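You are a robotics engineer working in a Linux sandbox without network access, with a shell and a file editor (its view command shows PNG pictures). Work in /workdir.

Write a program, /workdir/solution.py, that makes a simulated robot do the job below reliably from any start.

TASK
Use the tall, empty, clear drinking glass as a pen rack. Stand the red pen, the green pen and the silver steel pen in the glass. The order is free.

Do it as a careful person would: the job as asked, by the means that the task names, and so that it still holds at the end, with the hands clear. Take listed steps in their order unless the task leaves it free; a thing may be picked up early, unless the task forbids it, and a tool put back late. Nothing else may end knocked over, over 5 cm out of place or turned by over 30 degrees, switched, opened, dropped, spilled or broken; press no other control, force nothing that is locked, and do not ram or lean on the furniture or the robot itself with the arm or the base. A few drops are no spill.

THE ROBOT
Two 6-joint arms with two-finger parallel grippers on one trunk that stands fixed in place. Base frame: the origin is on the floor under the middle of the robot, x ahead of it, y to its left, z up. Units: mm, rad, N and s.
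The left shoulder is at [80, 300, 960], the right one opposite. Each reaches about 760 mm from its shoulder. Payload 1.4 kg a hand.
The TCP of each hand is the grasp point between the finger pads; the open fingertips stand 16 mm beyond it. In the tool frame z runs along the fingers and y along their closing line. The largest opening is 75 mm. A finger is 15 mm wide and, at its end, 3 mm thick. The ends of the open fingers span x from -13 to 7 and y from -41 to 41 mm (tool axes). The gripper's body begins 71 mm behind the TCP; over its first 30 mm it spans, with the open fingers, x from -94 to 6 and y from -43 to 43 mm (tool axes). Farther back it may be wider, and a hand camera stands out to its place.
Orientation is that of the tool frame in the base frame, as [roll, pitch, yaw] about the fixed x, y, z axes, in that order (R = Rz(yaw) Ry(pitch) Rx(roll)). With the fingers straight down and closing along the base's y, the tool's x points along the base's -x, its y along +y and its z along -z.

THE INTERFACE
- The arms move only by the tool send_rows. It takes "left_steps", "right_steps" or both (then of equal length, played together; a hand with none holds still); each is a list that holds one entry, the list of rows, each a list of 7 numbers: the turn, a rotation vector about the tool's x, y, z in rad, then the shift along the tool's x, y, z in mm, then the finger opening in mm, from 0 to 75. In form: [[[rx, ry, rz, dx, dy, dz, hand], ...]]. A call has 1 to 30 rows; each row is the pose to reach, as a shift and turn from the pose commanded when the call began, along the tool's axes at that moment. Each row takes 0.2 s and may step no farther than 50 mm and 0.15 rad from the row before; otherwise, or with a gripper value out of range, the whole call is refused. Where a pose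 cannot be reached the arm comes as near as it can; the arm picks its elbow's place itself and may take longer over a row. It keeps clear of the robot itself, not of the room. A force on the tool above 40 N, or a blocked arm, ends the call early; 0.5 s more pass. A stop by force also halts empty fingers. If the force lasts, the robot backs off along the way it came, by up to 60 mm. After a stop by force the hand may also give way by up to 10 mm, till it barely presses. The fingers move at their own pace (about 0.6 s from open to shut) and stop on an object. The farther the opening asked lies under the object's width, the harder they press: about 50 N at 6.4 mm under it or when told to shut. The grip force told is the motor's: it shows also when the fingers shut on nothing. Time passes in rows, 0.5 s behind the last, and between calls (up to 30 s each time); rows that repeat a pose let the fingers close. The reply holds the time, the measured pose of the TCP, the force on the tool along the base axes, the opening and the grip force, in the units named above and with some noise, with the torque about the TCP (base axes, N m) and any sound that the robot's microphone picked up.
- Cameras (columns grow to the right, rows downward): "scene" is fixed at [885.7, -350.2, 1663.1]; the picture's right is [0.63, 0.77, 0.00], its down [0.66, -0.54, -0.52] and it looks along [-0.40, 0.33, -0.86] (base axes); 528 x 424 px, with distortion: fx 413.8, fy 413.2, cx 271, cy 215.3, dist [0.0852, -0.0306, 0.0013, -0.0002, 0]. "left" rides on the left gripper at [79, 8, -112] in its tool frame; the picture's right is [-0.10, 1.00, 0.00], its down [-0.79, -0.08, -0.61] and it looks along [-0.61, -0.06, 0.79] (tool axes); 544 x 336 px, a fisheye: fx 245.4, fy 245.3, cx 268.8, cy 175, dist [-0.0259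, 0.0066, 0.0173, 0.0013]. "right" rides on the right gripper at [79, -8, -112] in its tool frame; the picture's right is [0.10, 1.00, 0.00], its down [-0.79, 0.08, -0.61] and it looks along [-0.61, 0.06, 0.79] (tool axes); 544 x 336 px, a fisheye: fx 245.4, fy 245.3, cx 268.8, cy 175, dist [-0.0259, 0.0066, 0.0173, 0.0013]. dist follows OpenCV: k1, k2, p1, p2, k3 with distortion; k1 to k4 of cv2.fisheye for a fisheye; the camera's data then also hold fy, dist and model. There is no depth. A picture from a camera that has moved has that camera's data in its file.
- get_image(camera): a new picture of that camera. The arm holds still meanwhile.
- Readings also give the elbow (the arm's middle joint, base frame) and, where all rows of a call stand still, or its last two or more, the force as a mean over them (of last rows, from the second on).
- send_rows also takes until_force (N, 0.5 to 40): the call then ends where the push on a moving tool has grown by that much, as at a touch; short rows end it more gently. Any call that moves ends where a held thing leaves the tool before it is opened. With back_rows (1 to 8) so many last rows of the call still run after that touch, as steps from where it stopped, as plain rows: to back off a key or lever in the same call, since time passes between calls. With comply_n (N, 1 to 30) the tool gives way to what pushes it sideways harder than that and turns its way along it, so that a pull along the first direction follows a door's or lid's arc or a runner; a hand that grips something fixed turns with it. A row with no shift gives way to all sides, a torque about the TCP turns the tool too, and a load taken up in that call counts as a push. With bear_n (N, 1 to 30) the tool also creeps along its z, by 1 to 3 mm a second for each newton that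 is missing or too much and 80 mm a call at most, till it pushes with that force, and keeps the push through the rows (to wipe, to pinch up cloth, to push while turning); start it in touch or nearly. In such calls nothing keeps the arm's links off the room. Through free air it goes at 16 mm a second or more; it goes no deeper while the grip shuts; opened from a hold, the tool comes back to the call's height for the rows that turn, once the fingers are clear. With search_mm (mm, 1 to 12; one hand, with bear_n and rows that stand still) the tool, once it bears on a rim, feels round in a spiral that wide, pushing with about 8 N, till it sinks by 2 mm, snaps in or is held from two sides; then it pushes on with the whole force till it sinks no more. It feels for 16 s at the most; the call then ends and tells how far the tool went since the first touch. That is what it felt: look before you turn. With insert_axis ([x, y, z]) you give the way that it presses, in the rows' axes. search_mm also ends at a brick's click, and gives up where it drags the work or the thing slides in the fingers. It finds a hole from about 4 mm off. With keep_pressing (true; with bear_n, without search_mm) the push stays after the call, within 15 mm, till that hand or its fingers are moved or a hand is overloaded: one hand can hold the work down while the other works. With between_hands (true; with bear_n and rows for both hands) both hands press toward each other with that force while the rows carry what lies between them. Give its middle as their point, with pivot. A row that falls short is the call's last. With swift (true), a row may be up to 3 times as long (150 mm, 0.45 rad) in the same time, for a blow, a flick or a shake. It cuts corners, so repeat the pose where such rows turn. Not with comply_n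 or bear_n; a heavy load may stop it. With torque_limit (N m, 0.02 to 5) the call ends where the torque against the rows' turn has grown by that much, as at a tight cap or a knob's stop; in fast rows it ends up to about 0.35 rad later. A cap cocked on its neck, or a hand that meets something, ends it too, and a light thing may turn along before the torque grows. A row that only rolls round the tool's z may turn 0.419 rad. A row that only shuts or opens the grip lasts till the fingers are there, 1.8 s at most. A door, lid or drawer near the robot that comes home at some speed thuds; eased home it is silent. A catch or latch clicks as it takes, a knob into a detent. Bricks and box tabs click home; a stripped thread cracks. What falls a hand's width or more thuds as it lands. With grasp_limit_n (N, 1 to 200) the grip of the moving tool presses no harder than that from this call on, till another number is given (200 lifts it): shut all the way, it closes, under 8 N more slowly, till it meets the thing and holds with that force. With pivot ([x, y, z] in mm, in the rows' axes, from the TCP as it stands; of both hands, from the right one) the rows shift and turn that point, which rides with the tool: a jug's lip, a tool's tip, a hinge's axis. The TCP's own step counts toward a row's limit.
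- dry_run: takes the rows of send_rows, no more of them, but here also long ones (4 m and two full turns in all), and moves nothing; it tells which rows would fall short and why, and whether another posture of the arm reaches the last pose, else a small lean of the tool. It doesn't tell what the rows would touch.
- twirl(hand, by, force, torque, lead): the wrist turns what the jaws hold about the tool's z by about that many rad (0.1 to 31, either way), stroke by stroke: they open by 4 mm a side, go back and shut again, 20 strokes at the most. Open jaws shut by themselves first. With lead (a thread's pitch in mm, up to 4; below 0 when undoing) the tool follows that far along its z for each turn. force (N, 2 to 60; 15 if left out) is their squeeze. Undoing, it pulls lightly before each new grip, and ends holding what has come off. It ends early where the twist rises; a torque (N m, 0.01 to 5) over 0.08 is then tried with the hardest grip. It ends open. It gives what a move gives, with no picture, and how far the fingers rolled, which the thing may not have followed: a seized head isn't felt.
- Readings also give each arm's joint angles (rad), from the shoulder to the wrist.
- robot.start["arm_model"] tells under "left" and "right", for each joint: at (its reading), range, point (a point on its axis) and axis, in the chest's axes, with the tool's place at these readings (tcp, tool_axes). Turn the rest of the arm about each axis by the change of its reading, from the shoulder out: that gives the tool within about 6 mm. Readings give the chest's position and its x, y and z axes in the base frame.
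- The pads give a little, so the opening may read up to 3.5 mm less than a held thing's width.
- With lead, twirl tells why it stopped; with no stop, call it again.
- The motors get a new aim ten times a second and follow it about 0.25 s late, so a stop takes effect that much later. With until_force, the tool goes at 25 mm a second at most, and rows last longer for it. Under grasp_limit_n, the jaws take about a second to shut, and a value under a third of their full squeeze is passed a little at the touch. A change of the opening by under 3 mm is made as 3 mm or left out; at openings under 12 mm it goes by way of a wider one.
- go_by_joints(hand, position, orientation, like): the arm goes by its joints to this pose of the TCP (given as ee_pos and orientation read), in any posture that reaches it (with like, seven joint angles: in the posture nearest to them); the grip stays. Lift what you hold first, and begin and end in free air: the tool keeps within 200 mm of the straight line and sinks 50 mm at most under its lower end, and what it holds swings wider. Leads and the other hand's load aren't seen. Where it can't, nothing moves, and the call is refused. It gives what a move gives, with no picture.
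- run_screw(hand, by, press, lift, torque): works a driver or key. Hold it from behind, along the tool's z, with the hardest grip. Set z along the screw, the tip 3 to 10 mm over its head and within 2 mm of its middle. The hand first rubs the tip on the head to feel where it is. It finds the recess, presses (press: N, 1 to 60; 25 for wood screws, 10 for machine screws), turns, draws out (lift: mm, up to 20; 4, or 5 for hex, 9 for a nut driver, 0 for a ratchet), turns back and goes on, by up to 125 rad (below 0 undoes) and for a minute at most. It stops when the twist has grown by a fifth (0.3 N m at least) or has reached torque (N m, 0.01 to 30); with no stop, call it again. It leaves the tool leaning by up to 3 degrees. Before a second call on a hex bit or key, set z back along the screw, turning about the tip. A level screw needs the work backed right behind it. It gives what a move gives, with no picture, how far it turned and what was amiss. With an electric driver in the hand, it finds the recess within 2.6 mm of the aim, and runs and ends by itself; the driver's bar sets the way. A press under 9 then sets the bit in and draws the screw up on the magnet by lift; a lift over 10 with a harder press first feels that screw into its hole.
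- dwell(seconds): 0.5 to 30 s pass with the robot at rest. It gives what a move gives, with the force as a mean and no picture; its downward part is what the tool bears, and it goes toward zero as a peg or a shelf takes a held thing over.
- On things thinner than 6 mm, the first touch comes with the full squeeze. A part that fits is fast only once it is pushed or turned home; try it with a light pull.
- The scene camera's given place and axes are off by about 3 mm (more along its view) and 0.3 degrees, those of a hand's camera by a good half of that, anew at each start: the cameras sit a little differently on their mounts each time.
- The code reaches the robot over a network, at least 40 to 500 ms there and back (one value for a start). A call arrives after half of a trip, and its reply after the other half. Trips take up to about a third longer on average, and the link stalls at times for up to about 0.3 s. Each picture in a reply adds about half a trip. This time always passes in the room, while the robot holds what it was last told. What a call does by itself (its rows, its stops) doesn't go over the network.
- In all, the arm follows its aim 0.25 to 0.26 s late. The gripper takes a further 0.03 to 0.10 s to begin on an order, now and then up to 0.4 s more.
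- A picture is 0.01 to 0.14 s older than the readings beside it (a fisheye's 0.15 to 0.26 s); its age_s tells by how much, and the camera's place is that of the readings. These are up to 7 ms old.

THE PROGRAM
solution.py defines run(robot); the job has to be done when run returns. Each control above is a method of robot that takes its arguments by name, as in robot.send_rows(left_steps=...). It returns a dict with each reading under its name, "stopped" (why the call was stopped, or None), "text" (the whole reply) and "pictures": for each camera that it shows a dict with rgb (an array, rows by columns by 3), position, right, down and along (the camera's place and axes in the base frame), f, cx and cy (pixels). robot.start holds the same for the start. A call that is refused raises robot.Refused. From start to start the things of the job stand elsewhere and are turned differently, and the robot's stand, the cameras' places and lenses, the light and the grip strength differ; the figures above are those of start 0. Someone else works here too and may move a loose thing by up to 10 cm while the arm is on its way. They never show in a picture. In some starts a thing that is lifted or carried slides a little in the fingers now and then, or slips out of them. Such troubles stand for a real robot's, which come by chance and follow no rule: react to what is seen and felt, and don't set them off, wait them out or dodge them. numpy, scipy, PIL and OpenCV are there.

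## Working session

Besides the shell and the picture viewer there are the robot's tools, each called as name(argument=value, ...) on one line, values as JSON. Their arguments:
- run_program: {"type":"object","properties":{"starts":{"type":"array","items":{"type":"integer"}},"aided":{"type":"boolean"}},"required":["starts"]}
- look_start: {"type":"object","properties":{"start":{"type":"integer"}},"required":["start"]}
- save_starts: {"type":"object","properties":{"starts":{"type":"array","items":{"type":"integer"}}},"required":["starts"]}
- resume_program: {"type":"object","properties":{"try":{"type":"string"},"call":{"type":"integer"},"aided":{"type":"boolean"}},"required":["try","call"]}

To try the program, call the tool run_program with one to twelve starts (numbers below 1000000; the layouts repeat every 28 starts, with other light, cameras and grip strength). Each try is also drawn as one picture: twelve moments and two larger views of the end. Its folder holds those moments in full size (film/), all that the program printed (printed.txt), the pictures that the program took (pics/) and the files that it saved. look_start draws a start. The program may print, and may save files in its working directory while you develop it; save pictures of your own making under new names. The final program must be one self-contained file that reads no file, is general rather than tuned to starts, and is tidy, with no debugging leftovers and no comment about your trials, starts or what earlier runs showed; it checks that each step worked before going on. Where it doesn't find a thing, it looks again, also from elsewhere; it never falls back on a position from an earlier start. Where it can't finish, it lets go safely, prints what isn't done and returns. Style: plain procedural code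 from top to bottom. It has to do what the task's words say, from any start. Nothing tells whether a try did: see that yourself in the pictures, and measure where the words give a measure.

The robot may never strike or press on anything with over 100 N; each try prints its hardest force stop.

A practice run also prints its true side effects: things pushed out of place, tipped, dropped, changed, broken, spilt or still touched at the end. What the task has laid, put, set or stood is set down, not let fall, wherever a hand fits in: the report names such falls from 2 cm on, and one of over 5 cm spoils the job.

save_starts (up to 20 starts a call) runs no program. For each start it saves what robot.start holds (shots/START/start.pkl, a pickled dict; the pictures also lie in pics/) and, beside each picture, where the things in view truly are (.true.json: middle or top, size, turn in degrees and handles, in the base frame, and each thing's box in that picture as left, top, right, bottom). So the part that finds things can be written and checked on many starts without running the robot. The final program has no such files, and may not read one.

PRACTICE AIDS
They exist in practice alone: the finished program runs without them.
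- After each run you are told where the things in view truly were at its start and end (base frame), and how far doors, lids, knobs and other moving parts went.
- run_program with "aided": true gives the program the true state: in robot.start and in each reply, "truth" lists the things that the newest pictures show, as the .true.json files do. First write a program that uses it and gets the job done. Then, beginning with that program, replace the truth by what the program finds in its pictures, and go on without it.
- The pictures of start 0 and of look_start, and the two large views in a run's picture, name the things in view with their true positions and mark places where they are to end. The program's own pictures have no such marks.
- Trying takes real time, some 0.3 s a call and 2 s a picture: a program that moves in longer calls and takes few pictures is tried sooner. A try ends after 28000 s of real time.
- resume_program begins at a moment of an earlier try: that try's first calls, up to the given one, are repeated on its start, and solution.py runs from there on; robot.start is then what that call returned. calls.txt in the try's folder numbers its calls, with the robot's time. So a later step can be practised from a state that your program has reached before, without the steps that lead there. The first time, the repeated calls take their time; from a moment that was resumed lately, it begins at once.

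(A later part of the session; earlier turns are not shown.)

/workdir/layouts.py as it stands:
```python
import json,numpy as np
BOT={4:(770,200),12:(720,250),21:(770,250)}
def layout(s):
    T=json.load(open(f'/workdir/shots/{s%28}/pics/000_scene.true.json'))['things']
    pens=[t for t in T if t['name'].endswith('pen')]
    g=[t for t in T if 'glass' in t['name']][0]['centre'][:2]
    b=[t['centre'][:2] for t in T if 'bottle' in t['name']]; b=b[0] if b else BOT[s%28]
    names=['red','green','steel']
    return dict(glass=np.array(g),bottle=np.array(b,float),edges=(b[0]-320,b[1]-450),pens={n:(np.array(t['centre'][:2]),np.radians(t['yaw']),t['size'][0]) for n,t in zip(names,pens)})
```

```bash
cd /workdir; cat src/d_plan* src/e_move*
```

```text
# ---------------------------------------------------------------- planning

def grasp_pose(spot, yaw, lean, roll):
    """The tool over a lying pen: x toward yaw, fingers leaning that way, rolled about the pen."""
    rot = turn(2, yaw) @ turn(0, np.pi + roll) @ turn(1, lean)
    return at_height(spot, TABLE + PEN_RADIUS) - on_held_pen(lean, 0)[..., 2:] * rot[..., 2], rot


def pinch_spot(grasp, pen):
    """Where and at what yaw the fingers take a lying pen, so that grasp["ahead"] of its length lies ahead of them."""
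    yaw = pen["yaw"] + grasp["flip"]
    return pen["xy"] + heading(yaw) * (PEN_LENGTH[grasp["name"]] / 2 - grasp["ahead"]), yaw + grasp["skew"]


def hover_offset(rot):
    return 32 * UP - 14 * rot[..., 2]


def grasp_cost(world, name, hand, spot, yaw, lean, roll, least_room=11):
    """How awkward it is to pinch or lay a pen at these spots; infinite where it can't be done."""
    pos, rot = grasp_pose(spot, yaw, lean, roll)
    q, room = inverse(hand, pos, rot)
    room = np.minimum(room, inverse(hand, pos + hover_offset(rot), rot)[1])
    inside = (spot - world["corner"]).min(-1)
    usable = (room > least_room) & (inside > -8)
    gap = np.zeros(len(spot))
    gap[usable] = clearance(*arm_balls(hand, q[usable]), posts_of(world))
    for other, pen in world["lying"].items():
        if other != name:
            gap = np.minimum(gap, gap_to_segment(spot, *pen_ends(other, pen)) - 16)
    cost = 0.12 * (roll / DEG)**2 + 2.5 * np.maximum(24 - room, 0)
    cost += 1.5 * (np.maximum(24 - gap, 0) + np.maximum(14 - inside, 0))
    for failure in world["failures"]:
        cost += 25 * (failure["hand"] == hand) * (norm(spot - failure["spot"]) < 20) * (abs(lean - failure["lean"]) < 0.2)
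    return np.where(usable & (gap > 6), cost, np.inf)


def footing(glass, down):
    """Where a pen along `down` stands on the glass's floor if it passes the rim off centre, on the side that it leans to."""
    slope = down[..., :2] / down[..., 2:]
    return at_height(glass + 18 * unit(slope) - (RIM - FLOOR) * slope, FLOOR)


def plan_entry(world, hand, lean, ahead):
    """The easiest way for this hand to lead a pen into the glass, leaning away from those that are in it.

    Gives the cost, the tool's orientation, the way that the pen leans, and how far above the glass's
    floor the pen has to be let go for the fingers to stay off the rim.
    """
    glass, tip = world["glass"], on_held_pen(lean, ahead)
    toward = glass - BASE[hand][:2]
    swerve, bearing, slant = combinations(np.arange(-30, 31, 10) * DEG, np.arange(0, 360, 30) * DEG, np.array([7, 13, 19]) * DEG)
    yaw = np.arctan2(toward[1], toward[0]) + swerve
    way = heading(yaw + bearing)
    tilt = Rotation.from_rotvec(slant[:, None] * np.cross(UP, at_height(way, 0))).as_matrix()
    rot = tilt @ turn(2, yaw) @ turn(1, np.pi / 2 + lean)
    low = footing(glass, -tilt[..., 2]) - rot @ tip
    underside = low[:, None] + FINGER_UNDERSIDE @ np.swapaxes(rot, 1, 2)
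    over_rim = abs(norm(underside[..., :2] - glass) - RIM_RADIUS) < 6
    lift = np.where(over_rim, RIM + 1 - underside[..., 2], 0).max(1).clip(0)
    room = gap = np.inf
    for pos in (at_height(glass, RIM + 55) - rot @ tip, low + lift[:, None] * UP):
        q, spare = inverse(hand, pos, rot)
        room = np.minimum(room, spare)
        gap = np.minimum(gap, clearance(*arm_balls(hand, q), posts_of(world, with_glass=False)))
    cost = (0.1 * abs(swerve) + 0.6 * (slant - 7 * DEG)) / DEG + 1.2 * np.maximum(lift - 3, 0)
    cost += 1.5 * np.maximum(20 - room, 0) + np.maximum(35 - gap, 0)
    cost += 3 * (2 - len(world["standing"])) * np.maximum(-way[:, 0], 0)
    for leaning in world["standing"].values():
        cost += 10 * np.maximum(way @ leaning + 0.3, 0) + 30 * np.maximum(-heading(yaw) @ leaning - 0.7, 0)
    cost[(room < 5) | (gap < 12) | (lift > 28)] = np.inf
    best = np.argmin(cost)
    return {"cost": cost[best], "rot": rot[best], "way": way[best], "lift": lift[best]}


def standing_grasps(world, name, xy, yaw):
    """For pens lying at xy: the cost and (side, flip, lean, roll) of the best grasp that can stand each one up."""
    best, grasps = np.full(len(xy), np.inf), np.zeros((len(xy), 4))
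    for hand in SIDE:
        for lean in np.arange(0, 31, 5) * DEG:
            entry = plan_entry(world, hand, lean, PEN_LENGTH[name] - END_GRIP[name])["cost"]
            for flip, roll in zip(*combinations([0, np.pi], np.arange(-12, 13, 4) * DEG)) if np.isfinite(entry) else ():
                spot = xy - heading(yaw + flip) * (PEN_LENGTH[name] / 2 - END_GRIP[name])
                cost = entry + grasp_cost(world, name, hand, spot, yaw + flip, lean, roll)
                better = cost < best
                grasps[better] = SIDE[hand], flip, lean, roll
                best[better] = cost[better]
    return best, grasps


def free_places(world, name):
    """Places (xy, yaw) on the near part of the table where a pen may be laid, and the cost of going on from each."""
    x, y, yaw = combinations(world["corner"][0] + np.arange(35, 170, 22), np.arange(-300, 380, 25), np.arange(0, 180, 15) * DEG)
    xy = np.c_[x, y]
    body = xy[:, None] + heading(yaw)[:, None] * np.linspace(-0.5, 0.5, 9)[:, None] * PEN_LENGTH[name]
    free = (body > world["corner"] + 26).all((1, 2))
    for post, radius, _ in posts_of(world):
        free &= norm(body - post).min(1) > radius + 40
    for other, pen in world["lying"].items():
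        if other != name:
            free &= gap_to_segment(body, *pen_ends(other, pen)).min(1) > 40
    xy, yaw = xy[free], yaw[free]
    cost = standing_grasps(world, name, xy, yaw)[0]
    cost = np.where(np.isfinite(cost), np.minimum(cost, 100), 100 + 0.3 * norm(xy - xy[np.argmin(cost)]))
    return np.vstack([xy, xy]), np.r_[yaw, yaw + np.pi], np.r_[cost, cost]


def plan_laying(world, grasp, places):
    """The cost and the tool's pose for laying a held pen at the best of these places."""
    name, (xy, yaw, onward) = grasp["name"], places
    spot = xy + heading(yaw) * (PEN_LENGTH[name] / 2 - grasp["ahead"])
    rolls = np.array([-12, 0, 12]) * DEG
    costs = onward + [0.5 * grasp_cost(world, name, grasp["hand"], spot, yaw, grasp["lean"], roll) for roll in rolls]
    i, j = np.unravel_index(np.argmin(costs), costs.shape)
    return costs[i, j], grasp_pose(spot[j], yaw[j], grasp["lean"], rolls[i])


def plan_fetching(world, name):
    """The best grasp with which a lying pen can be brought to a handier place."""
    pen, half = world["lying"][name], PEN_LENGTH[name] / 2
    places = free_places(world, name)
    flip, skew, lean, roll, shift = combinations(
        [0, np.pi], np.arange(-24, 25, 8) * DEG, np.arange(-45, 31, 5) * DEG, np.arange(-20, 21, 5) * DEG,
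        np.linspace(-1, 1, 5) * (half - 28))
    spot = pen["xy"] + heading(pen["yaw"] + flip) * shift[:, None]
    grasps = []
    for hand in SIDE:
        costs = grasp_cost(world, name, hand, spot, pen["yaw"] + flip + skew, lean, roll)
        costs += 0.1 * (abs(lean / DEG) + abs(shift)) + 0.05 * (skew / DEG)**2
        for i in np.argsort(costs)[:min(20, np.isfinite(costs).sum())]:
            grasp = {"name": name, "hand": hand, "flip": flip[i], "skew": skew[i], "lean": lean[i], "roll": roll[i],
                     "ahead": half - shift[i], "fetch": True}
            grasps.append({**grasp, "cost": costs[i] + plan_laying(world, grasp, places)[0]})
    return min(grasps, key=lambda grasp: grasp["cost"], default={"cost": np.inf})


def plan_grasp(world, name):
    """The grasp that takes a lying pen straight to the glass or, where that is much harder, one that fetches it."""
    pen = world["lying"][name]
    (cost,), ((side, flip, lean, roll),) = standing_grasps(world, name, pen["xy"][None], np.array([pen["yaw"]]))
    grasp = {"name": name, "hand": "left" if side > 0 else "right", "flip": flip, "skew": 0.0, "lean": lean, "roll": roll,
             "ahead": PEN_LENGTH[name] - END_GRIP[name], "fetch": False, "cost": cost}
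    bother = 20 + 30 * world["fetches"][name]
    if cost > bother + 15:
        fetching = plan_fetching(world, name)
        if fetching["cost"] + bother < cost:
            return fetching
    return grasp


def plan_watching(world, hand, working_poses):
    """A pose from which this hand's camera sees the glass's mouth, clear of the working arm and unlike other views."""
    mouth = at_height(world["glass"], RIM + 20)
    toward = mouth - BASE[hand]
    yaw, distance, dip = combinations(np.arctan2(toward[1], toward[0]) + np.arange(-40, 41, 10) * DEG,
                                      np.arange(320, 561, 30), np.array([26, 34, 42]) * DEG)
    sight = at_height(heading(yaw) * np.cos(dip)[:, None], -np.sin(dip))
    rot = turn(2, yaw) @ turn(1, np.pi / 2 + dip + 20 * DEG)
    camera = mouth - distance[:, None] * sight
    q, room = inverse(hand, camera - rot @ HAND_CAMERA, rot)
    balls = arm_balls(hand, q, held_balls(None))
    gap = clearance(*balls, posts_of(world))
    for pose in working_poses:
        gap = np.minimum(gap, gap_between(*balls, *arm_balls(OTHER[hand], inverse(OTHER[hand], *pose)[0])) - 25)
    to_bottle = world["bottle"] - world["glass"]
    cost = 0.15 * distance + 0.5 * np.maximum(70 - gap, 0) + 50 * (sight @ working_poses[-1][1][:, 2])**2
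    cost += 0.4 * np.maximum(75 - abs(heading(yaw + np.pi / 2) @ to_bottle), 0)
    for viewpoint in world["viewpoints"]:
        likeness = sight @ unit(mouth - viewpoint)
        cost += 50 * likeness**2 + 150 * likeness**12
    cost[(room < 10) | (gap < 35)] = np.inf
    best = np.argmin(cost)
    if np.isinf(cost[best]):
        raise Setback(f"the {hand} hand has no place to watch from")
    return camera[best] - rot[best] @ HAND_CAMERA, rot[best]


def plan_route(world, hand, start, goal, other_q, grasp):
    """Joint angles along a short way from start to goal that keeps clear of everything, and a pen over the table."""
    def drawn_back(q, rise, pull):
        pos, rot, _ = forward(hand, q)
        via, room = inverse(hand, pos + rise * UP - pull * at_height(heading(q[0]), 0), rot)
        return via if room > 3 else q

    detours = [(0, 0), (40, 0), (40, -40), (80, 20), (40, 80), (140, 50), (90, 140), (200, 100), (170, 200)]
    other_balls = arm_balls(OTHER[hand], other_q, held_balls(None))
    best_cost, best = np.inf, None
    for first in [drawn_back(start, *detour) for detour in detours]:
        for second in [drawn_back(goal, *detour) for detour in detours]:
            corners = [start, first, second, goal]
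            legs = [np.linspace(a, b, int(abs(b - a).max() / 0.04) + 2)[1:] for a, b in zip(corners, corners[1:])]
            path = np.vstack([start] + legs)
            centres, radii = arm_balls(hand, path, held_balls(grasp))
            gap = np.minimum(clearance(centres, radii, posts_of(world)), gap_between(centres, radii, *other_balls) - 15)
            risk = (np.maximum(45 - gap, 0) / 8)**2
            if grasp is not None:
                pen = centres[:, radii == PEN_RADIUS].mean(1)
                risk += np.maximum(50 - (pen[:, :2] - world["corner"]).min(1), 0) / 15
            cost = norm(np.diff(centres, axis=0)).max(-1) @ (1 + risk[1:])
            if gap.min() > min(10, gap[0] - 2, gap[-1] - 2) and cost < best_cost:
                best_cost, best = cost, path
    if best is None:
        raise Setback(f"there is no clear way for the {hand} hand")
    return best


# ---------------------------------------------------------------- moving

def tool_pose(rig, hand):
    return pose_in(rig["read"], hand)


def joint_angles(rig, hand):
    return inverse(hand, *tool_pose(rig, hand))[0]


def place_of(rig, hand, point):
    """Where a point that is given in tool axes is now."""
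    pos, rot = tool_pose(rig, hand)
    return pos + rot @ point


def look(rig, camera):
    reply = rig["robot"].get_image(camera=camera)
    keep(rig, camera, reply)  # DEV
    return prepare(reply["pictures"][camera], camera, rig["read"])


def follow(rig, hand, positions, rotations):
    """Lead the tool through these poses. Rows count from the measured pose, which takes up the joints' lag."""
    pos, rot = tool_pose(rig, hand)
    reachable = np.clip(inverse(hand, positions, rotations)[0], JOINT_LOW + 0.02, JOINT_HIGH - 0.02)
    positions, rotations, _ = forward(hand, reachable)
    for first in range(0, len(positions), 30):
        ps, rs = positions[first:first + 30], rotations[first:first + 30]
        turns = Rotation.from_matrix(rot.T @ rs).as_rotvec()
        rows = np.c_[turns, (ps - pos) @ rot, np.full(len(ps), rig["grip"][hand])]
        rig["read"] = rig["robot"].send_rows(**{hand + "_steps": [rows.tolist()]})
        trace(rig, hand, len(rows), (ps[-1] - pos).round(1), (tool_pose(rig, hand)[0] - ps[-1]).round(1))  # DEV
        if rig["held"][hand] and rig["read"][hand + "_opening"] < PINCHED[0]:
            rig["held"][hand] = None
            raise Setback(f"the pen has slipped out of the {hand} hand")
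        if rig["read"]["stopped"]:
            raise Setback(f"the {hand} hand was stopped: {rig['read']['stopped']}")
        pos, rot = ps[-1], rs[-1]


def glide(rig, hand, pos, rot):
    """Move the tool slowly along a straight line."""
    start, start_rot = tool_pose(rig, hand)
    twist = Rotation.from_matrix(start_rot.T @ rot).as_rotvec()
    count = int(max(norm(pos - start) / 12, norm(twist) / 0.06)) + 1
    share = np.arange(1, count + 1)[:, None] / count
    follow(rig, hand, start + share * (pos - start), start_rot @ Rotation.from_rotvec(share * twist).as_matrix())


def nudge(rig, hand, shift):
    pos, rot = tool_pose(rig, hand)
    glide(rig, hand, pos + shift, rot)


def settle(rig, hand, pos, rot):
    """Go to a near pose, closely but for its height."""
    glide(rig, hand, pos, rot)
    for _ in range(2):
        error = pos - tool_pose(rig, hand)[0]
        if norm(error * [1, 1, 0.3]) > 3.5:
            nudge(rig, hand, error * [1, 1, 0.5])


def lower(rig, hand, point, top, goal):
    """Lower a point of the tool along the line from top to goal; tells whether something held it up on the way.

    The soft arm shows a touch by no longer following. Going from rest, its friction takes up some of the command first.
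    """
    overdrive = -12.0
    for _ in range(40):
        here = place_of(rig, hand, point)
        height = here[2] - goal[2]
        if height < 2 or overdrive > 10:
            break
        step = np.clip(height - 34, 6, 6 if overdrive > 0 else 20)
        aim = goal + (top - goal) * np.clip((height - step) / (top[2] - goal[2]), 0, 1)
        astray = (aim - here)[:2]
        nudge(rig, hand, at_height(0.7 * astray * (norm(astray) > 2), -step))
        sunk = here[2] - place_of(rig, hand, point)[2]
        if sunk > 0.35 * step or sunk < -3:
            overdrive = np.clip(min(step - sunk, sunk), -8, 0)
        else:
            overdrive = min(overdrive + step - sunk, max(overdrive, 0) + 6.5)
    return overdrive > 10


def withdraw(rig, hand, shift):
    """Raise the tool by this shift, also where it has been pressing down."""
    goal = tool_pose(rig, hand)[0] + shift
    nudge(rig, hand, 20 * UP)
    for _ in range(3):
        rest = goal - tool_pose(rig, hand)[0]
        if rest[2] > 8:
            nudge(rig, hand, rest)


def travel(rig, world, hand, pos, rot):
    """Go to a far pose around whatever stands in the way."""
    start, (goal, room) = joint_angles(rig, hand), inverse(hand, pos, rot)
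    if room < 0:
        raise Setback(f"a pose is out of the {hand} arm's reach")
    if abs(goal - start).max() < 0.08:
        return
    path = plan_route(world, hand, start, goal, joint_angles(rig, OTHER[hand]), rig["held"][hand])
    positions, rotations, _ = forward(hand, path)
    twists = Rotation.from_matrix(np.swapaxes(rotations[:-1], 1, 2) @ rotations[1:]).magnitude()
    rows = np.r_[0, np.cumsum(np.maximum(norm(np.diff(positions, axis=0)) / 32, twists / 0.11) + 1e-6)]
    share = np.linspace(0, 1, int(rows[-1] * 1.2) + 3)[1:]
    eased = rows[-1] * (share - 0.055 * np.sin(2 * np.pi * share))
    follow(rig, hand, *forward(hand, np.stack([np.interp(eased, rows, joint) for joint in path.T], -1))[:2])


def set_grip(rig, hand, opening):
    rig["grip"][hand] = opening
    pos, rot = tool_pose(rig, hand)
    follow(rig, hand, np.array([pos] * 2), np.array([rot] * 2))


def park(rig, world, hand):
    """Take a hand off to its side of the table."""
    rot = turn(2, 0.35 * SIDE[hand]) @ turn(1, np.pi - 0.2) @ turn(2, 0.6 * SIDE[hand])
    travel(rig, world, hand, np.array([310.0, 400.0 * SIDE[hand], 960.0]), rot)
```

```bash
cd /workdir; cat src/f_job*
```

```text
# ---------------------------------------------------------------- looking round

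def take_stock(world, cam, found):
    """Add to the world what this picture shows of the things that are not yet in `found`."""
    if cam["model"] != "fisheye":
        world["edges"] = np.where(np.isnan(world["edges"]), find_corner(cam), world["edges"])
    elif "glass" in found:
        cam = aimed_at_glass(cam, world) or cam
    if "bottle" not in found:
        place, score = find_bottle(cam)
        note('bottle', place, score, world['edges'])  # DEV
        if score > BOTTLE_MATCH:
            world["bottle"] = place
            found.add("bottle")
    if "glass" not in found:
        place, score = find_glass(cam, WORK_CENTRE + [60, 0], WORK_REACH, world["bottle"])
        note('glass', place, score)  # DEV
        if score > GLASS_MATCH:
            world["glass"] = place
            found.add("glass")
    corner = np.where(np.isnan(world["edges"]), WORK_CENTRE - WORK_REACH, world["edges"])
    for name in ("red", "green", "steel"):
        if name not in found:
            pen = search_table(cam, world, name, corner)
            note(name, pen)  # DEV
            if pen["score"] > PEN_MATCH + 0.15 * (name in world["standing"]):
                world["lying"][name] = pen
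                found.add(name)
    # Where an edge is not seen, the table is only known to reach as far as the things on it.
    things = [pen["xy"] - 10 for pen in world["lying"].values()] + [world["glass"] - FOOT_RADIUS, world["corner"]]
    world["corner"] = np.where(np.isnan(world["edges"]), np.min(things, 0), world["edges"])


def survey(rig, world):
    """Find the things afresh. Where one is missing, look again with each arm elsewhere, and with its camera too."""
    world["lying"], found = {}, set()
    tag('survey')  # DEV
    take_stock(world, look(rig, "scene"), found)
    found |= world["confirmed"]
    for hand, x, y, yaw in LOOKOUTS:
        if len(found) == len(PEN_LENGTH) + 2:
            break
        tag('lookout')  # DEV
        rot = turn(2, yaw) @ turn(1, np.pi - 25 * DEG)
        rig["grip"][hand] = WIDE
        travel(rig, world, hand, np.array([x, y, 1115.0]) - rot @ HAND_CAMERA, rot)
        for camera in ("scene", hand):
            take_stock(world, look(rig, camera), found)
        park(rig, world, hand)
    if "glass" not in found:
        raise Setback("the glass is not seen standing on the table")


# ---------------------------------------------------------------- picking up and laying down

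def look_closely(cam, grasp, pen):
    """A lying pen as a close picture shows it, placed by the end that is nearer to the fingers."""
    name, half = grasp["name"], PEN_LENGTH[grasp["name"]] / 2
    seen = trace_pen(cam, name, pen)
    inward = seen["yaw"] + grasp["flip"] + np.pi * (grasp["ahead"] < half)
    shift = find_pen_end(cam, seen["xy"] - half * heading(inward), inward)
    seen = trace_pen(cam, name, {**seen, "xy": seen["xy"] + shift * heading(inward)})
    note('close', seen, seen['xy'] - pen['xy'], (seen['yaw'] - pen['yaw']) / DEG, shift)  # DEV
    if seen["score"] < TRACE_MATCH:
        raise Setback(f"the {name} pen is not seen between the fingers")
    return seen


def pinch_pose(grasp, pen):
    return grasp_pose(*pinch_spot(grasp, pen), grasp["lean"], grasp["roll"])


def hover(rig, world, grasp):
    """Bring the open hand over a lying pen. Gives the pen and the table's edges as its camera shows them."""
    hand, name, pen = grasp["hand"], grasp["name"], world["lying"][grasp["name"]]
    pos, rot = pinch_pose(grasp, pen)
    tag('hover ' + name)  # DEV
    rig["grip"][hand] = OPEN
    travel(rig, world, hand, pos + hover_offset(rot), rot)
    settle(rig, hand, pos + hover_offset(rot), rot)
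    cam, edges = table_only(look(rig, hand), [(world["corner"] - 10, yaw) for yaw in (0, np.pi / 2)], 30, 9 * DEG)
    seen = find_lying_pen(cam, name, pen["xy"], 45, pen["yaw"] + np.arange(-15, 16, 5) * DEG)
    note('hover', seen, seen['xy'] - pen['xy'], (seen['yaw'] - pen['yaw']) / DEG)  # DEV
    if seen["score"] < PEN_MATCH or norm(seen["xy"] - pen["xy"]) > 45:
        world["doubts"][name].append(pen["xy"])
        raise Setback(f"the {name} pen is not under the hand")
    return look_closely(cam, grasp, seen), edges


def straddle(rig, world, grasp, pen, edges):
    """Set the open fingertips on the table astride a pen. Gives how much more of it lies ahead than was planned."""
    hand, name = grasp["hand"], grasp["name"]
    planned = pinch_spot(grasp, world["lying"][name])[0]
    for attempt in range(3):
        (spot, yaw), (pos, rot) = pinch_spot(grasp, pen), pinch_pose(grasp, pen)
        cost = grasp_cost(world, name, hand, spot[None], np.array([yaw]), grasp["lean"], grasp["roll"], least_room=0)
        if norm(spot - planned) > 25 and np.isinf(cost[0]):
            raise Setback(f"the {name} pen lies too far from where it was seen")
        tag('touch ' + name)  # DEV
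        settle(rig, hand, pos + hover_offset(rot), rot)
        touched = lower(rig, hand, np.zeros(3), pos + UP, pos - 14 * UP)
        height_error = pos[2] + OPEN / 2 * abs(np.sin(grasp["roll"])) - tool_pose(rig, hand)[0][2]
        cam = shifted_camera(look(rig, hand), touched * height_error * UP)
        pen = look_closely(table_only(cam, edges, 9, 3 * DEG)[0], grasp, pen)
        spot, seen_yaw = pinch_spot(grasp, pen)
        miss = spot - place_of(rig, hand, on_held_pen(grasp["lean"], 0))[:2]
        along, beside = miss @ heading(seen_yaw), miss @ heading(seen_yaw + np.pi / 2)
        note('miss', along, beside, (seen_yaw - yaw) / DEG, touched, height_error)  # DEV
        if abs(along) < 4 + attempt + 6 * grasp["fetch"] and abs(beside) < 7 + attempt and abs(seen_yaw - yaw) < 0.2:
            return along
        withdraw(rig, hand, hover_offset(rot))
    raise Setback(f"the fingers do not get astride the {name} pen")


def pick(rig, world, grasp):
    """Pinch a lying pen and lift it. A grasp that does not work is noted, so that the next plan differs."""
    hand, name = grasp["hand"], grasp["name"]
    world["failures"].append({**grasp, "spot": pinch_spot(grasp, world["lying"][name])[0]})
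    grasp["ahead"] += straddle(rig, world, grasp, *hover(rig, world, grasp))
    tag('shut ' + name)  # DEV
    for opening in (26.0, 16.0, SHUT):
        set_grip(rig, hand, opening)
    if PINCHED[0] < rig["read"][hand + "_opening"] < PINCHED[1]:
        rig["held"][hand] = grasp
        grasp["origin"] = tool_pose(rig, hand)
        del world["lying"][name]
        world["standing"].pop(name, None)
        world["confirmed"].discard(name)
    else:
        set_grip(rig, hand, OPEN)
    withdraw(rig, hand, hover_offset(tool_pose(rig, hand)[1]))
    if not rig["held"][hand]:
        raise Setback(f"the fingers have not shut on the {name} pen")
    world["failures"].pop()


def set_down(rig, hand, pos):
    """Lower the hand toward pos until it touches, let go and withdraw."""
    lower(rig, hand, np.zeros(3), pos + UP, pos - 14 * UP)
    rig["held"][hand] = None
    set_grip(rig, hand, AJAR + 5)
    withdraw(rig, hand, hover_offset(tool_pose(rig, hand)[1]))


def lay(rig, world, grasp):
    """Lay a held pen on the table where it is handy for the next grasp, or else back where it was."""
    hand, name = grasp["hand"], grasp["name"]
    tag('lay ' + name)  # DEV
    cost, (pos, rot) = plan_laying(world, grasp, free_places(world, name))
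    if np.isinf(cost):
        pos, rot = grasp["origin"]
    park(rig, world, OTHER[hand])
    travel(rig, world, hand, pos + hover_offset(rot), rot)
    settle(rig, hand, pos + hover_offset(rot), rot)
    set_down(rig, hand, pos)
    world["fetches"][name] += 1


# ---------------------------------------------------------------- standing a pen in the glass

def entry_for(world, grasp):
    """The plan for leading a held pen into the glass, with the tool's pose high over it."""
    entry = plan_entry(world, grasp["hand"], grasp["lean"], grasp["ahead"])
    if np.isinf(entry["cost"]):
        raise Setback(f"the {grasp['name']} pen can't be stood with this grasp")
    pos = at_height(world["glass"], RIM + 55) - entry["rot"] @ on_held_pen(grasp["lean"], grasp["ahead"])
    return {**entry, "pose": (pos, entry["rot"])}


def check_glass(rig, world):
    """A new picture of the scene, in which the glass has to be where it was."""
    cam = look(rig, "scene")
    (_, here), (place, best) = (find_glass(cam, world["glass"], reach, world["bottle"]) for reach in (6, 130))
    note('glass', here, place - world['glass'], best)  # DEV
    if best > max(GLASS_MATCH + 0.05, here + 0.1):
        world["glass"], moved = place, norm(place - world["glass"])
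        if moved > 20:
            raise Setback("the glass has been moved")
    return cam


def post_watcher(rig, world, grasp):
    """Bring the free hand to where its camera shows the glass clearly. Gives its picture and one of the scene."""
    hand, name = OTHER[grasp["hand"]], grasp["name"]
    working_poses = [pinch_pose(grasp, world["lying"][name]), entry_for(world, grasp)["pose"]]
    tag('watch')  # DEV
    rig["grip"][hand] = WIDE
    for _ in range(3):
        travel(rig, world, hand, *plan_watching(world, hand, working_poses))
        set_grip(rig, hand, WIDE)
        rig["read"] = rig["robot"].dwell(seconds=4.0)
        cam, scene = look(rig, hand), check_glass(rig, world)
        aimed = aimed_at_glass(cam, world, margin=0.05)
        if aimed:
            return {"scene": without_pen(scene, name, world["lying"][name]), hand: aimed}
        world["viewpoints"].append(cam["position"])
    raise Setback(f"the {hand} hand's camera does not show the glass")


def look_again(rig, world, before):
    """Each of the earlier pictures of the glass, paired with a new one from the same place."""
    return [(cam, check_glass(rig, world) if camera == "scene" else look(rig, camera)) for camera, cam in before.items()]


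def centre_pen(rig, world, grasp, entry, before):
    """Bring a held pen's lower end just over the middle of the glass. Gives that end and its direction in tool axes."""
    hand, tip = grasp["hand"], on_held_pen(grasp["lean"], grasp["ahead"])
    down = unit(tip - on_held_pen(grasp["lean"], 0))
    wanted = entry["rot"] @ down
    for attempt in range(4):
        pos, rot = tool_pose(rig, hand)
        views = look_again(rig, world, before)
        seen_tip, seen_down, sightings = find_held_pen(views, grasp["name"], pos + rot @ tip, rot @ down)
        if sightings < (2 if attempt == 0 and grasp["tries"] < 2 else 1):
            raise Setback(f"the {grasp['name']} pen is not seen clearly over the glass")
        tip, down = (seen_tip - pos) @ rot, seen_down @ rot
        top = at_height(world["glass"] + 5 * entry["way"], RIM + 25)
        note('centre', seen_tip - top, np.arccos(seen_down @ wanted) / DEG)  # DEV
        if attempt > 0 and norm((seen_tip - top)[:2]) < 6 + attempt and seen_down[2] < -np.cos(26 * DEG):
            return tip, down
        skew = np.cross(seen_down, wanted)
        for share in (1.0, 0.7, 0.4) if norm(skew) > 4 * DEG else ():
            righted = Rotation.from_rotvec(share * skew).as_matrix() @ rot
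            if inverse(hand, top - np.outer([0, 120], UP) - righted @ tip, np.array([righted] * 2))[1].min() > 2:
                rot = righted
                break
        settle(rig, hand, top - rot @ tip, rot)
    raise Setback(f"the {grasp['name']} pen does not come to the middle of the glass")


def lead_in(rig, world, grasp, before):
    """Lead a held pen down to the floor of the glass. Gives the way that it leans there."""
    hand, name = grasp["hand"], grasp["name"]
    tag('lifted')  # DEV
    check_glass(rig, world)
    entry = entry_for(world, grasp)
    tag('above ' + name)  # DEV
    note(entry['way'], entry['lift'], entry['cost'])  # DEV
    travel(rig, world, hand, *entry["pose"])
    settle(rig, hand, *entry["pose"])
    tip, down = centre_pen(rig, world, grasp, entry, before)
    goal = footing(world["glass"], tool_pose(rig, hand)[1] @ down) + (entry["lift"] - 5) * UP
    tag('bottom ' + name)  # DEV
    if lower(rig, hand, tip, at_height(world["glass"] + 5 * entry["way"], RIM), goal):
        nudge(rig, hand, 12 * UP)
    height = place_of(rig, hand, tip)[2] - FLOOR
    note('height', height, entry['lift'])  # DEV
    if height > max(entry["lift"] + 8, 20) + 4 * grasp["tries"]:
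        raise Setback(f"the {name} pen is held up in the glass")
    check_glass(rig, world)
    return entry["way"]


def stand(rig, world, grasp, before):
    """Stand a held pen in the glass and let it go."""
    hand, name = grasp["hand"], grasp["name"]
    for grasp["tries"] in range(3):
        try:
            world["standing"][name] = lead_in(rig, world, grasp, before)
            break
        except Setback as setback:
            print("Once more:", setback)
            out("Once more:", setback)  # DEV
            tip = place_of(rig, hand, on_held_pen(grasp["lean"], grasp["ahead"]))
            if norm(tip[:2] - world["glass"]) < 140 and tip[2] < RIM + 45 and tool_pose(rig, hand)[0][2] > RIM - 20:
                withdraw(rig, hand, (RIM + 55 - tip[2]) * UP)
            if not rig["held"][hand]:
                raise
    else:
        world["viewpoints"].append(before[OTHER[hand]]["position"])
        raise Setback(f"the {name} pen does not go into the glass")
    tag('release ' + name)  # DEV
    rig["held"][hand] = None
    set_grip(rig, hand, AJAR)
    withdraw(rig, hand, 65 * UP)


def confirm(rig, world, grasp, before):
    """Take the hand away and see whether the pen stands in the glass."""
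    park(rig, world, grasp["hand"])
    tag('confirm ' + grasp['name'])  # DEV
    if any([leans_in_glass(*view, world["glass"]) for view in look_again(rig, world, before)]):
        world["confirmed"].add(grasp["name"])


# ---------------------------------------------------------------- the job

def choose_grasp(world):
    """A grasp for the next pen. One that has often not been caught waits its turn."""
    failed = [failure["name"] for failure in world["failures"]]
    for name in sorted(PEN_LENGTH, key=lambda name: failed.count(name) // 3):
        if name in world["lying"]:
            grasp = plan_grasp(world, name)
            note(grasp)  # DEV
            if np.isfinite(grasp["cost"]):
                return grasp
    raise Setback("no pen lies within reach")


def move_one_pen(rig, world):
    """Stand the next pen in the glass, or bring it to a handier place."""
    grasp = choose_grasp(world)
    if grasp["fetch"]:
        pick(rig, world, grasp)
        lay(rig, world, grasp)
    else:
        before = post_watcher(rig, world, grasp)
        pick(rig, world, grasp)
        stand(rig, world, grasp, before)
        confirm(rig, world, grasp, before)


def clear_hands(rig, world):
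    """Raise a hand that is down at the table, lay down a pen that is still held, and take both hands aside."""
    rig["read"] = rig["robot"].dwell(seconds=1.0)
    for hand in SIDE:
        pos, rot = tool_pose(rig, hand)
        if pos[2] < TABLE + 40:
            withdraw(rig, hand, hover_offset(rot))
        if rig["held"][hand]:
            lay(rig, world, rig["held"][hand])
    for hand in SIDE:
        park(rig, world, hand)


def run(robot):
    rig = {"robot": robot, "read": robot.start, "grip": dict.fromkeys(SIDE, OPEN), "held": dict.fromkeys(SIDE)}
    world = {"glass": NOWHERE, "bottle": NOWHERE, "edges": np.full(2, np.nan), "corner": NOWHERE,
             "lying": {}, "standing": {}, "confirmed": set(), "fetches": dict.fromkeys(PEN_LENGTH, 0), "failures": [],
             "doubts": {name: [] for name in PEN_LENGTH}, "viewpoints": [robot.start["pictures"]["scene"]["position"]]}
    WORLD[0] = world; OUT[0] = open('dev.txt', 'w')  # DEV
    for rounds_left in reversed(range(24)):
        try:
            clear_hands(rig, world)
            survey(rig, world)
            if not world["lying"] or rounds_left < 3:
                break
            move_one_pen(rig, world)
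        except (Setback, robot.Refused) as setback:
            print("Starting afresh:", setback)
            SETBACKS.append(1); out("Starting afresh:", setback)  # DEV
            if len(SETBACKS) > 6: break  # DEV
        except Exception:  # DEV
            print(traceback.format_exc()); break  # DEV
    dump()  # DEV
    for name in PEN_LENGTH:
        if name in world["confirmed"] and name not in world["lying"]:
            print(f"The {name} pen stands in the glass.")
        else:
            print(f"Not done: the {name} pen is not seen standing in the glass.")
```

```bash
cd /workdir; ls runs | tail -30; d=$(ls -d runs/014_start159*); cat $d/printed.txt | head -40; grep -v '^       [lr] t' $d/dev.txt | cut -c1-260 | head -150
```

```text
012_start66
012_start68
012_start69
012_start75
012_start76
012_start81
013_start140
013_start141
013_start142
013_start143
013_start144
013_start145
013_start146
013_start147
013_start148
013_start149
013_start150
013_start151
014_start152
014_start153
014_start154
014_start155
014_start156
014_start157
014_start158
014_start159
014_start160
014_start161
014_start162
014_start163
Starting afresh: no pen lies within reach
Starting afresh: no pen lies within reach
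Starting afresh: no pen lies within reach
Starting afresh: no pen lies within reach
Starting afresh: no pen lies within reach
Starting afresh: no pen lies within reach
Starting afresh: no pen lies within reach
Not done: the steel pen is not seen standing in the glass.
The red pen stands in the glass.
Not done: the green pen is not seen standing in the glass.
-- survey
   pic 0 scene ('pen', [577, 246, 785], 109, 0) ('drink', [728, 104, 838], -161, 0) ('pen', [659, -161, 785], 177, 0) ('steel', [575, 10, 785], -152, 0)
   bottle [764. 238.] 0.62 [ 454. -210.]
   glass [725.  96.] 0.73
   red {'xy': array([571.5, 236. ]), 'yaw': 1.88, 'score': 0.82}
   green {'xy': array([ 654., -173.]), 'yaw': 2.98, 'score': 0.58}
   steel {'xy': array([571. ,   3.5]), 'yaw': 3.65, 'score': 0.65}
   {'name': 'steel', 'hand': 'left', 'flip': 3.14, 'skew': 0.0, 'lean': 0.44, 'roll': -0.07, 'ahead': 103.0, 'fetch': False, 'cost': 23.22}
-- watch
   pic 1 right ('pen', [577, 246, 785], 109, 0) ('drink', [728, 104, 838], -161, 0) ('pen', [659, -161, 785], 177, 0) ('steel', [575, 10, 785], -152, 0)
   pic 2 scene ('pen', [577, 246, 785], 109, 0) ('drink', [728, 104, 838], -161, 0) ('pen', [659, -161, 785], 177, 0) ('steel', [575, 10, 785], -152, 0)
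   glass 0.73 [0. 0.] 0.73
   aimed [-17.   5. -13.] -2.0 0.5 0.27
-- hover steel
   pic 3 left ('pen', [577, 246, 785], 109, 0) ('drink', [728, 104, 838], -161, 0) ('pen', [659, -161, 785], 177, 0) ('steel', [575, 10, 785], -152, 0)
   edge 13.5 0.54 -1.0
   edge 24.0 0.24 90.5
   hover {'xy': array([570.,   6.]), 'yaw': 3.63, 'score': 0.73} [-1.   2.5] -1.0
   close {'xy': array([574.27,   9.07]), 'yaw': 3.61, 'score': 1.0} [4.27 3.07] -1.0 5.2
-- touch steel
   pic 4 left ('pen', [577, 246, 785], 109, 0) ('drink', [728, 104, 838], -161, 0) ('pen', [659, -161, 785], 177, 0) ('steel', [575, 10, 785], -152, 0)
   edge 1.5 0.42 -0.5
   edge -3.0 0.17 91.5
   close {'xy': array([576.75,  12.13]), 'yaw': 3.61, 'score': 1.0} [2.48 3.06] 0.0 3.6
   miss 2.32 2.67 0.0 True 4.57
-- shut steel
-- lifted
   pic 5 scene ('pen', [577, 246, 785], 109, 0) ('drink', [728, 104, 838], -161, 0) ('pen', [659, -161, 785], 177, 0) ('steel', [575, 7, 834], -154, 2)
   glass 0.73 [0. 0.] 0.73
-- above steel
   [-0.96  0.29] 5.82 9.12
   pic 6 scene ('pen', [577, 246, 785], 109, 0) ('drink', [728, 104, 838], -161, 0) ('pen', [659, -161, 785], 177, 0) ('steel', [718, 96, 1009], 169, 99)
   glass 0.77 [0. 0.] 0.77
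   pic 7 right ('pen', [577, 246, 785], 109, 0) ('drink', [728, 104, 838], -161, 0) ('pen', [659, -161, 785], 177, 0) ('steel', [718, 96, 1009], 169, 99)
   held [0.72 0.65] [  0.  -13.5  -6. ] [ 2.08 -1.07  0.29]
   centre [  4.21 -16.38  22.14] 2.44
   pic 8 scene ('pen', [577, 246, 785], 109, 0) ('drink', [728, 104, 838], -161, 0) ('pen', [659, -161, 785], 177, 0) ('steel', [714, 113, 977], 166, 98)
   glass 0.73 [0. 0.] 0.73
   pic 9 right ('pen', [577, 246, 785], 109, 0) ('drink', [728, 104, 838], -161, 0) ('pen', [659, -161, 785], 177, 0) ('steel', [714, 113, 977], 166, 98)
   held [0.63 0.71] [0.  1.5 1.5] [0. 0. 0.]
   centre [-2.18  1.68 -6.49] 1.39
-- bottom steel
   height 2.73 5.82
   pic 10 scene ('pen', [577, 246, 785], 109, 0) ('drink', [728, 104, 838], -161, 0) ('pen', [659, -161, 785], 177, 0) ('steel', [717, 112, 857], 164, 100)
   glass 0.47 [1.5 0. ] 0.47
-- release steel
-- confirm steel
   pic 11 scene ('pen', [577, 246, 785], 109, 0) ('drink', [728, 104, 838], -162, 0) ('pen', [659, -161, 785], 177, 0) ('steel', [710, 109, 850], 179, 105)
   glass 0.68 [0. 0.] 0.68
   pic 12 right ('pen', [577, 246, 785], 109, 0) ('drink', [728, 104, 838], -162, 0) ('pen', [659, -161, 785], 177, 0) ('steel', [710, 109, 850], 179, 105)
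   leans 0.7
   leans 0.68
-- survey
   pic 13 scene ('pen', [577, 246, 785], 109, 0) ('drink', [728, 104, 838], -162, 0) ('pen', [659, -161, 785], 177, 0) ('steel', [710, 109, 850], 179, 105)
   bottle [764. 238.] 0.63 [ 454. -210.]
   glass [725.  96.] 0.68
   red {'xy': array([571.5, 236. ]), 'yaw': 1.88, 'score': 0.82}
   green {'xy': array([ 654., -173.]), 'yaw': 3.0, 'score': 0.58}
   steel {'xy': array([ 666.5, -156. ]), 'yaw': 3.02, 'score': 0.52}
   {'name': 'steel', 'hand': 'right', 'flip': 0.0, 'skew': 0.0, 'lean': 0.0, 'roll': 0.0, 'ahead': 103.0, 'fetch': False, 'cost': inf}
   {'name': 'red', 'hand': 'left', 'flip': 3.14, 'skew': 0.0, 'lean': 0.09, 'roll': 0.0, 'ahead': 116.0, 'fetch': False, 'cost': 12.07}
-- watch
   pic 14 right ('pen', [577, 246, 785], 109, 0) ('drink', [728, 104, 838], -162, 0) ('pen', [659, -161, 785], 177, 0) ('steel', [710, 109, 850], 179, 105)
   pic 15 scene ('pen', [577, 246, 785], 109, 0) ('drink', [728, 104, 838], -162, 0) ('pen', [659, -161, 785], 177, 0) ('steel', [710, 109, 850], 179, 105)
   glass 0.68 [0. 0.] 0.68
   aimed [-11.  -0. -16.] -2.0 0.56 0.37
-- hover red
   pic 16 left ('pen', [577, 246, 785], 109, 0) ('drink', [728, 104, 838], -162, 0) ('pen', [659, -161, 785], 177, 0) ('steel', [710, 109, 850], 179, 105)
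   edge 18.0 0.52 -1.0
   edge nan 0.0 81.0
   hover {'xy': array([579., 247.]), 'yaw': 1.9, 'score': 0.68} [ 7.5 11. ] 1.0
   close {'xy': array([580.84, 239.61]), 'yaw': 1.88, 'score': 0.99} [ 1.84 -7.39] -1.0 7.6
-- touch red
   pic 17 left ('pen', [577, 246, 785], 109, 0) ('drink', [728, 104, 838], -162, 0) ('pen', [659, -161, 785], 177, 0) ('steel', [710, 109, 850], 179, 105)
   edge 1.5 0.33 -1.0
   edge nan 0.0 87.0
   close {'xy': array([580.16, 244.03]), 'yaw': 1.9, 'score': 0.98} [-0.68  4.42] 1.0 -4.4
   miss -5.69 -0.23 1.0 True -0.78
-- touch red
   pic 18 left ('pen', [577, 246, 785], 109, 0) ('drink', [728, 104, 838], -162, 0) ('pen', [659, -161, 785], 177, 0) ('steel', [710, 109, 850], 179, 105)
   edge 1.5 0.37 -1.0
   edge nan 0.0 87.0
   close {'xy': array([580.  , 246.95]), 'yaw': 1.92, 'score': 0.98} [-0.16  2.92] 1.0 -2.8
   miss -2.8 -1.73 1.0 True -1.18
-- shut red
-- lifted
   pic 19 scene ('pen', [577, 248, 832], 108, 1) ('drink', [728, 104, 838], -162, 0) ('pen', [659, -161, 785], 177, 0) ('steel', [710, 109, 850], 179, 105)
   glass 0.67 [0. 0.] 0.67
-- above red
   [ 0.96 -0.29] 0.0 9.0
   pic 20 scene ('pen', [734, 93, 1021], -21, 81) ('drink', [728, 104, 838], -162, 0) ('pen', [659, -161, 785], 177, 0) ('steel', [710, 109, 850], 179, 105)
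   glass 0.73 [0. 0.] 0.73
   pic 21 right ('pen', [734, 93, 1021], -21, 81) ('drink', [728, 104, 838], -162, 0) ('pen', [659, -161, 785], 177, 0) ('steel', [710, 109, 850], 179, 105)
   held [0.74 0.73] [-6. -9.  0.] [-1.09  1.33  0.18]
   centre [-9.32 -6.5  32.09] 1.92
   pic 22 scene ('pen', [742, 97, 989], -19, 81) ('drink', [728, 104, 838], -162, 0) ('pen', [659, -161, 785], 177, 0) ('steel', [710, 109, 850], 179, 105)
   glass 0.69 [0. 0.] 0.69
   pic 23 right ('pen', [742, 98, 989], -19, 81) ('drink', [728, 104, 838], -162, 0) ('pen', [659, -161, 785], 177, 0) ('steel', [710, 109, 850], 179, 105)
   held [0.79 0.73] [-3. -6.  0.] [-1.52 -0.9   0.16]
   centre [-4.19 -5.22 -0.01] 3.07
-- bottom red
   height 6.82 0.0
   pic 24 scene ('pen', [744, 104, 865], -19, 83) ('drink', [728, 104, 838], -162, 0) ('pen', [659, -161, 785], 177, 0) ('steel', [712, 109, 849], 179, 108)
   glass 0.18 [ 0.  88.5] 0.23
-- release red
-- confirm red
   pic 25 scene ('pen', [740, 103, 859], -164, 99) ('drink', [728, 104, 838], -162, 0) ('pen', [659, -161, 785], 177, 0) ('steel', [719, 108, 847], -177, 116)
   glass 0.67 [0. 0.] 0.67
   pic 26 right ('pen', [740, 103, 859], -164, 99) ('drink', [728, 104, 838], -162, 0) ('pen', [659, -161, 785], 177, 0) ('steel', [719, 108, 847], -177, 116)
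   leans 0.97
   leans 1.0
-- survey
   pic 27 scene ('pen', [740, 103, 859], -164, 99) ('drink', [728, 104, 838], -162, 0) ('pen', [659, -161, 785], 177, 0) ('steel', [719, 108, 847], -177, 116)
   bottle [764. 238.] 0.63 [ 454. -210.]
   glass [725.  96.] 0.67
   red {'xy': array([ 657.5, -166.5]), 'yaw': 3.11, 'score': 0.24}
   green {'xy': array([ 654., -173.]), 'yaw': 3.0, 'score': 0.58}
   steel {'xy': array([ 668., -156.]), 'yaw': 3.02, 'score': 0.52}
   {'name': 'steel', 'hand': 'right', 'flip': 0.0, 'skew': 0.0, 'lean': 0.0, 'roll': 0.0, 'ahead': 103.0, 'fetch': False, 'cost': inf}
   {'name': 'green', 'hand': 'right', 'flip': 0.0, 'skew': 0.0, 'lean': 0.0, 'roll': 0.0, 'ahead': 116.0, 'fetch': False, 'cost': inf}
Starting afresh: no pen lies within reach
-- survey
   pic 28 scene ('pen', [740, 103, 859], -164, 99) ('drink', [728, 104, 838], -162, 0) ('pen', [659, -161, 785], 177, 0) ('steel', [719, 108, 847], -177, 116)
   bottle [764. 238.] 0.63 [ 454. -210.]
   glass [725.  96.] 0.67
   red {'xy': array([ 657.5, -166.5]), 'yaw': 3.11, 'score': 0.24}
   green {'xy': array([ 654., -173.]), 'yaw': 2.98, 'score': 0.58}
   steel {'xy': array([ 667.5, -156. ]), 'yaw': 3.0, 'score': 0.52}
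   {'name': 'steel', 'hand': 'right', 'flip': 0.0, 'skew': 0.0, 'lean': 0.0, 'roll': 0.0, 'ahead': 103.0, 'fetch': False, 'cost': inf}
   {'name': 'green', 'hand': 'right', 'flip': 0.0, 'skew': 0.0, 'lean': 0.0, 'roll': 0.0, 'ahead': 116.0, 'fetch': False, 'cost': inf}
Starting afresh: no pen lies within reach
-- survey
   pic 29 scene ('pen', [740, 103, 859], -164, 99) ('drink', [728, 104, 838], -162, 0) ('pen', [659, -161, 785], 177, 0) ('steel', [719, 108, 847], -177, 116)
   bottle [764. 238.] 0.63 [ 454. -210.]
   glass [725.  96.] 0.67
   red {'xy': array([ 657.5, -166.5]), 'yaw': 3.11, 'score': 0.24}
   green {'xy': array([ 654., -173.]), 'yaw': 2.98, 'score': 0.58}
   steel {'xy': array([ 667.5, -156. ]), 'yaw': 3.0, 'score': 0.52}
   {'name': 'steel', 'hand': 'right', 'flip': 0.0, 'skew': 0.0, 'lean': 0.0, 'roll': 0.0, 'ahead': 103.0, 'fetch': False, 'cost': inf}
   {'name': 'green', 'hand': 'right', 'flip': 0.0, 'skew': 0.0, 'lean': 0.0, 'roll': 0.0, 'ahead': 116.0, 'fetch': False, 'cost': inf}
Starting afresh: no pen lies within reach
-- survey
   pic 30 scene ('pen', [740, 103, 859], -164, 99) ('drink', [728, 104, 838], -162, 0) ('pen', [659, -161, 785], 177, 0) ('steel', [719, 108, 847], -177, 116)
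   bottle [764. 238.] 0.63 [ 454. -210.]
   glass [725.  96.] 0.67
   red {'xy': array([ 657.5, -166.5]), 'yaw': 3.11, 'score': 0.24}
   green {'xy': array([ 654., -173.]), 'yaw': 3.0, 'score': 0.58}
   steel {'xy': array([ 666.5, -156. ]), 'yaw': 3.02, 'score': 0.52}
   {'name': 'steel', 'hand': 'right', 'flip': 0.0, 'skew': 0.0, 'lean': 0.0, 'roll': 0.0, 'ahead': 103.0, 'fetch': False, 'cost': inf}
   {'name': 'green', 'hand': 'right', 'flip': 0.0, 'skew': 0.0, 'lean': 0.0, 'roll': 0.0, 'ahead': 116.0, 'fetch': False, 'cost': inf}
```

```bash
cd /workdir; cat tmp/ctx.py tmp/multi.py lib.py ed.py; ls tmp/*.py
```

```text
import sys,glob,re
# usage: ctx.py RUN_START pattern before [all]
a=sys.argv[1].split('_'); run=glob.glob(f'runs/{int(a[0]):03d}_start{a[1]}')[0]
import os
f=run+'/dev.txt' if os.path.exists(run+'/dev.txt') else run+'/printed.txt'
L=open(f).read().split('\n')
if len(sys.argv)<5: L=[l for l in L if not re.match(r'       [lr] t',l)]
i=[k for k,l in enumerate(L) if re.search(sys.argv[2],l)][0]
n=[int(v) for v in sys.argv[3].split(',')]+[0]
print('=====',run)
for l in L[max(0,i-n[0]):i+1+n[1]]: print(re.sub(r"array|'|(?<=\d)\.(?=[ ,\]])|  +(?=\S)",lambda m:' ' if m.group().startswith('  ') else '',l)[:190])
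import sys,pickle,glob; sys.path.insert(0,'.')
from cam import *; from montage import montage
ims=[];lab=[]; cols=int(sys.argv[1])
for a in sys.argv[2:]:
    r,idx=a.split(':'); r=r.split('_'); L=pickle.load(open(f'runs/{int(r[0]):03d}_start{r[1]}/log.pkl','rb'))
    for i in map(int,idx.split(',')):
        ims.append(big(L[i]['cam'],min(1.45,3/cols),0.85)); lab.append(f"{r[1]}/{i} {L[i]['tag']} {L[i]['camera']}")
cv2.imwrite('tmp/m1.png',montage(ims,cols,lab))
import pickle,time,sys,json,glob,os,re
exec(''.join(open('/workdir/src/'+f).read() for f in ['a_head.py','b_geom.py','x_dev.py','c_vision.py','d_plan.py','e_move.py','f_job.py']))
from layouts import layout
from montage import montage
from cam import big,draw
def sub(f,a,b):
    s=open('/workdir/src/'+f).read(); assert s.count(a)==1,(f,a,s.count(a)); open('/workdir/src/'+f,'w').write(s.replace(a,b))
def between(f,a,b,new):
    s=open('/workdir/src/'+f).read(); i=s.index(a); j=s.index(b,i) if b else len(s); open('/workdir/src/'+f,'w').write(s[:i]+new+s[j:])
tmp/bottletest.py
tmp/closetest.py
tmp/closeview.py
tmp/cornertest.py
tmp/crops.py
tmp/ctx.py
tmp/cv.py
tmp/edgestat.py
tmp/edgeview.py
tmp/endview.py
tmp/frames.py
tmp/glasstest.py
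tmp/handview.py
tmp/heldview.py
tmp/hv.py
tmp/mkconf.py
tmp/mkset.py
tmp/multi.py
tmp/ortho.py
tmp/pentest.py
tmp/penview.py
tmp/plantest.py
tmp/pnp.py
tmp/scores.py
tmp/setb.py
tmp/sight.py
tmp/sighttest.py
tmp/tab.py
tmp/traceview.py
tmp/vistest.py
```

```bash
cd /workdir; export OMP_NUM_THREADS=1; python tmp/multi.py 2 14_159:0,13,27,26; python - <<'E'
from lib import *
L=pickle.load(open('runs/014_start159/log.pkl','rb'))
for t in L[27]['truth']: print(t)
print(L[27]['world'])
E
```

```text
{'name': 'pen', 'centre': [740.0, 103.0, 859.0], 'size': [142.0, 12.0, 10.0], 'yaw': -164.0, 'tilt': 99, 'foot_top_z': [788.0, 930.0]}
{'name': 'drinking glass', 'centre': [728.0, 104.0, 838.0], 'size': [78.0, 76.0, 115.0], 'yaw': -162.0, 'tilt': 0, 'foot_top_z': [780.0, 895.0]}
{'name': 'pen', 'centre': [659.0, -161.0, 785.0], 'size': [142.0, 12.0, 10.0], 'yaw': 177.0, 'tilt': 0, 'foot_top_z': [780.0, 790.0]}
{'name': 'steel pen', 'centre': [719.0, 108.0, 847.0], 'size': [124.0, 12.0, 10.0], 'yaw': -177.0, 'tilt': 116, 'foot_top_z': [789.0, 905.0]}
{'glass': array([725.,  96.]), 'bottle': array([764., 238.]), 'edges': array([ 454., -210.]), 'corner': array([ 454., -210.]), 'lying': {}, 'standing': {'steel': array([-0.96,  0.29]), 'red': array([ 0.96, -0.29])}, 'confirmed': {'red', 'steel'}, 'fetches': {'steel': 0, 'red': 0, 'green': 0}, 'failures': [], 'doubts': {'steel': [], 'red': [], 'green': []}, 'viewpoints': [array([ 977.4,  582.7, 1418.6])]}
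```

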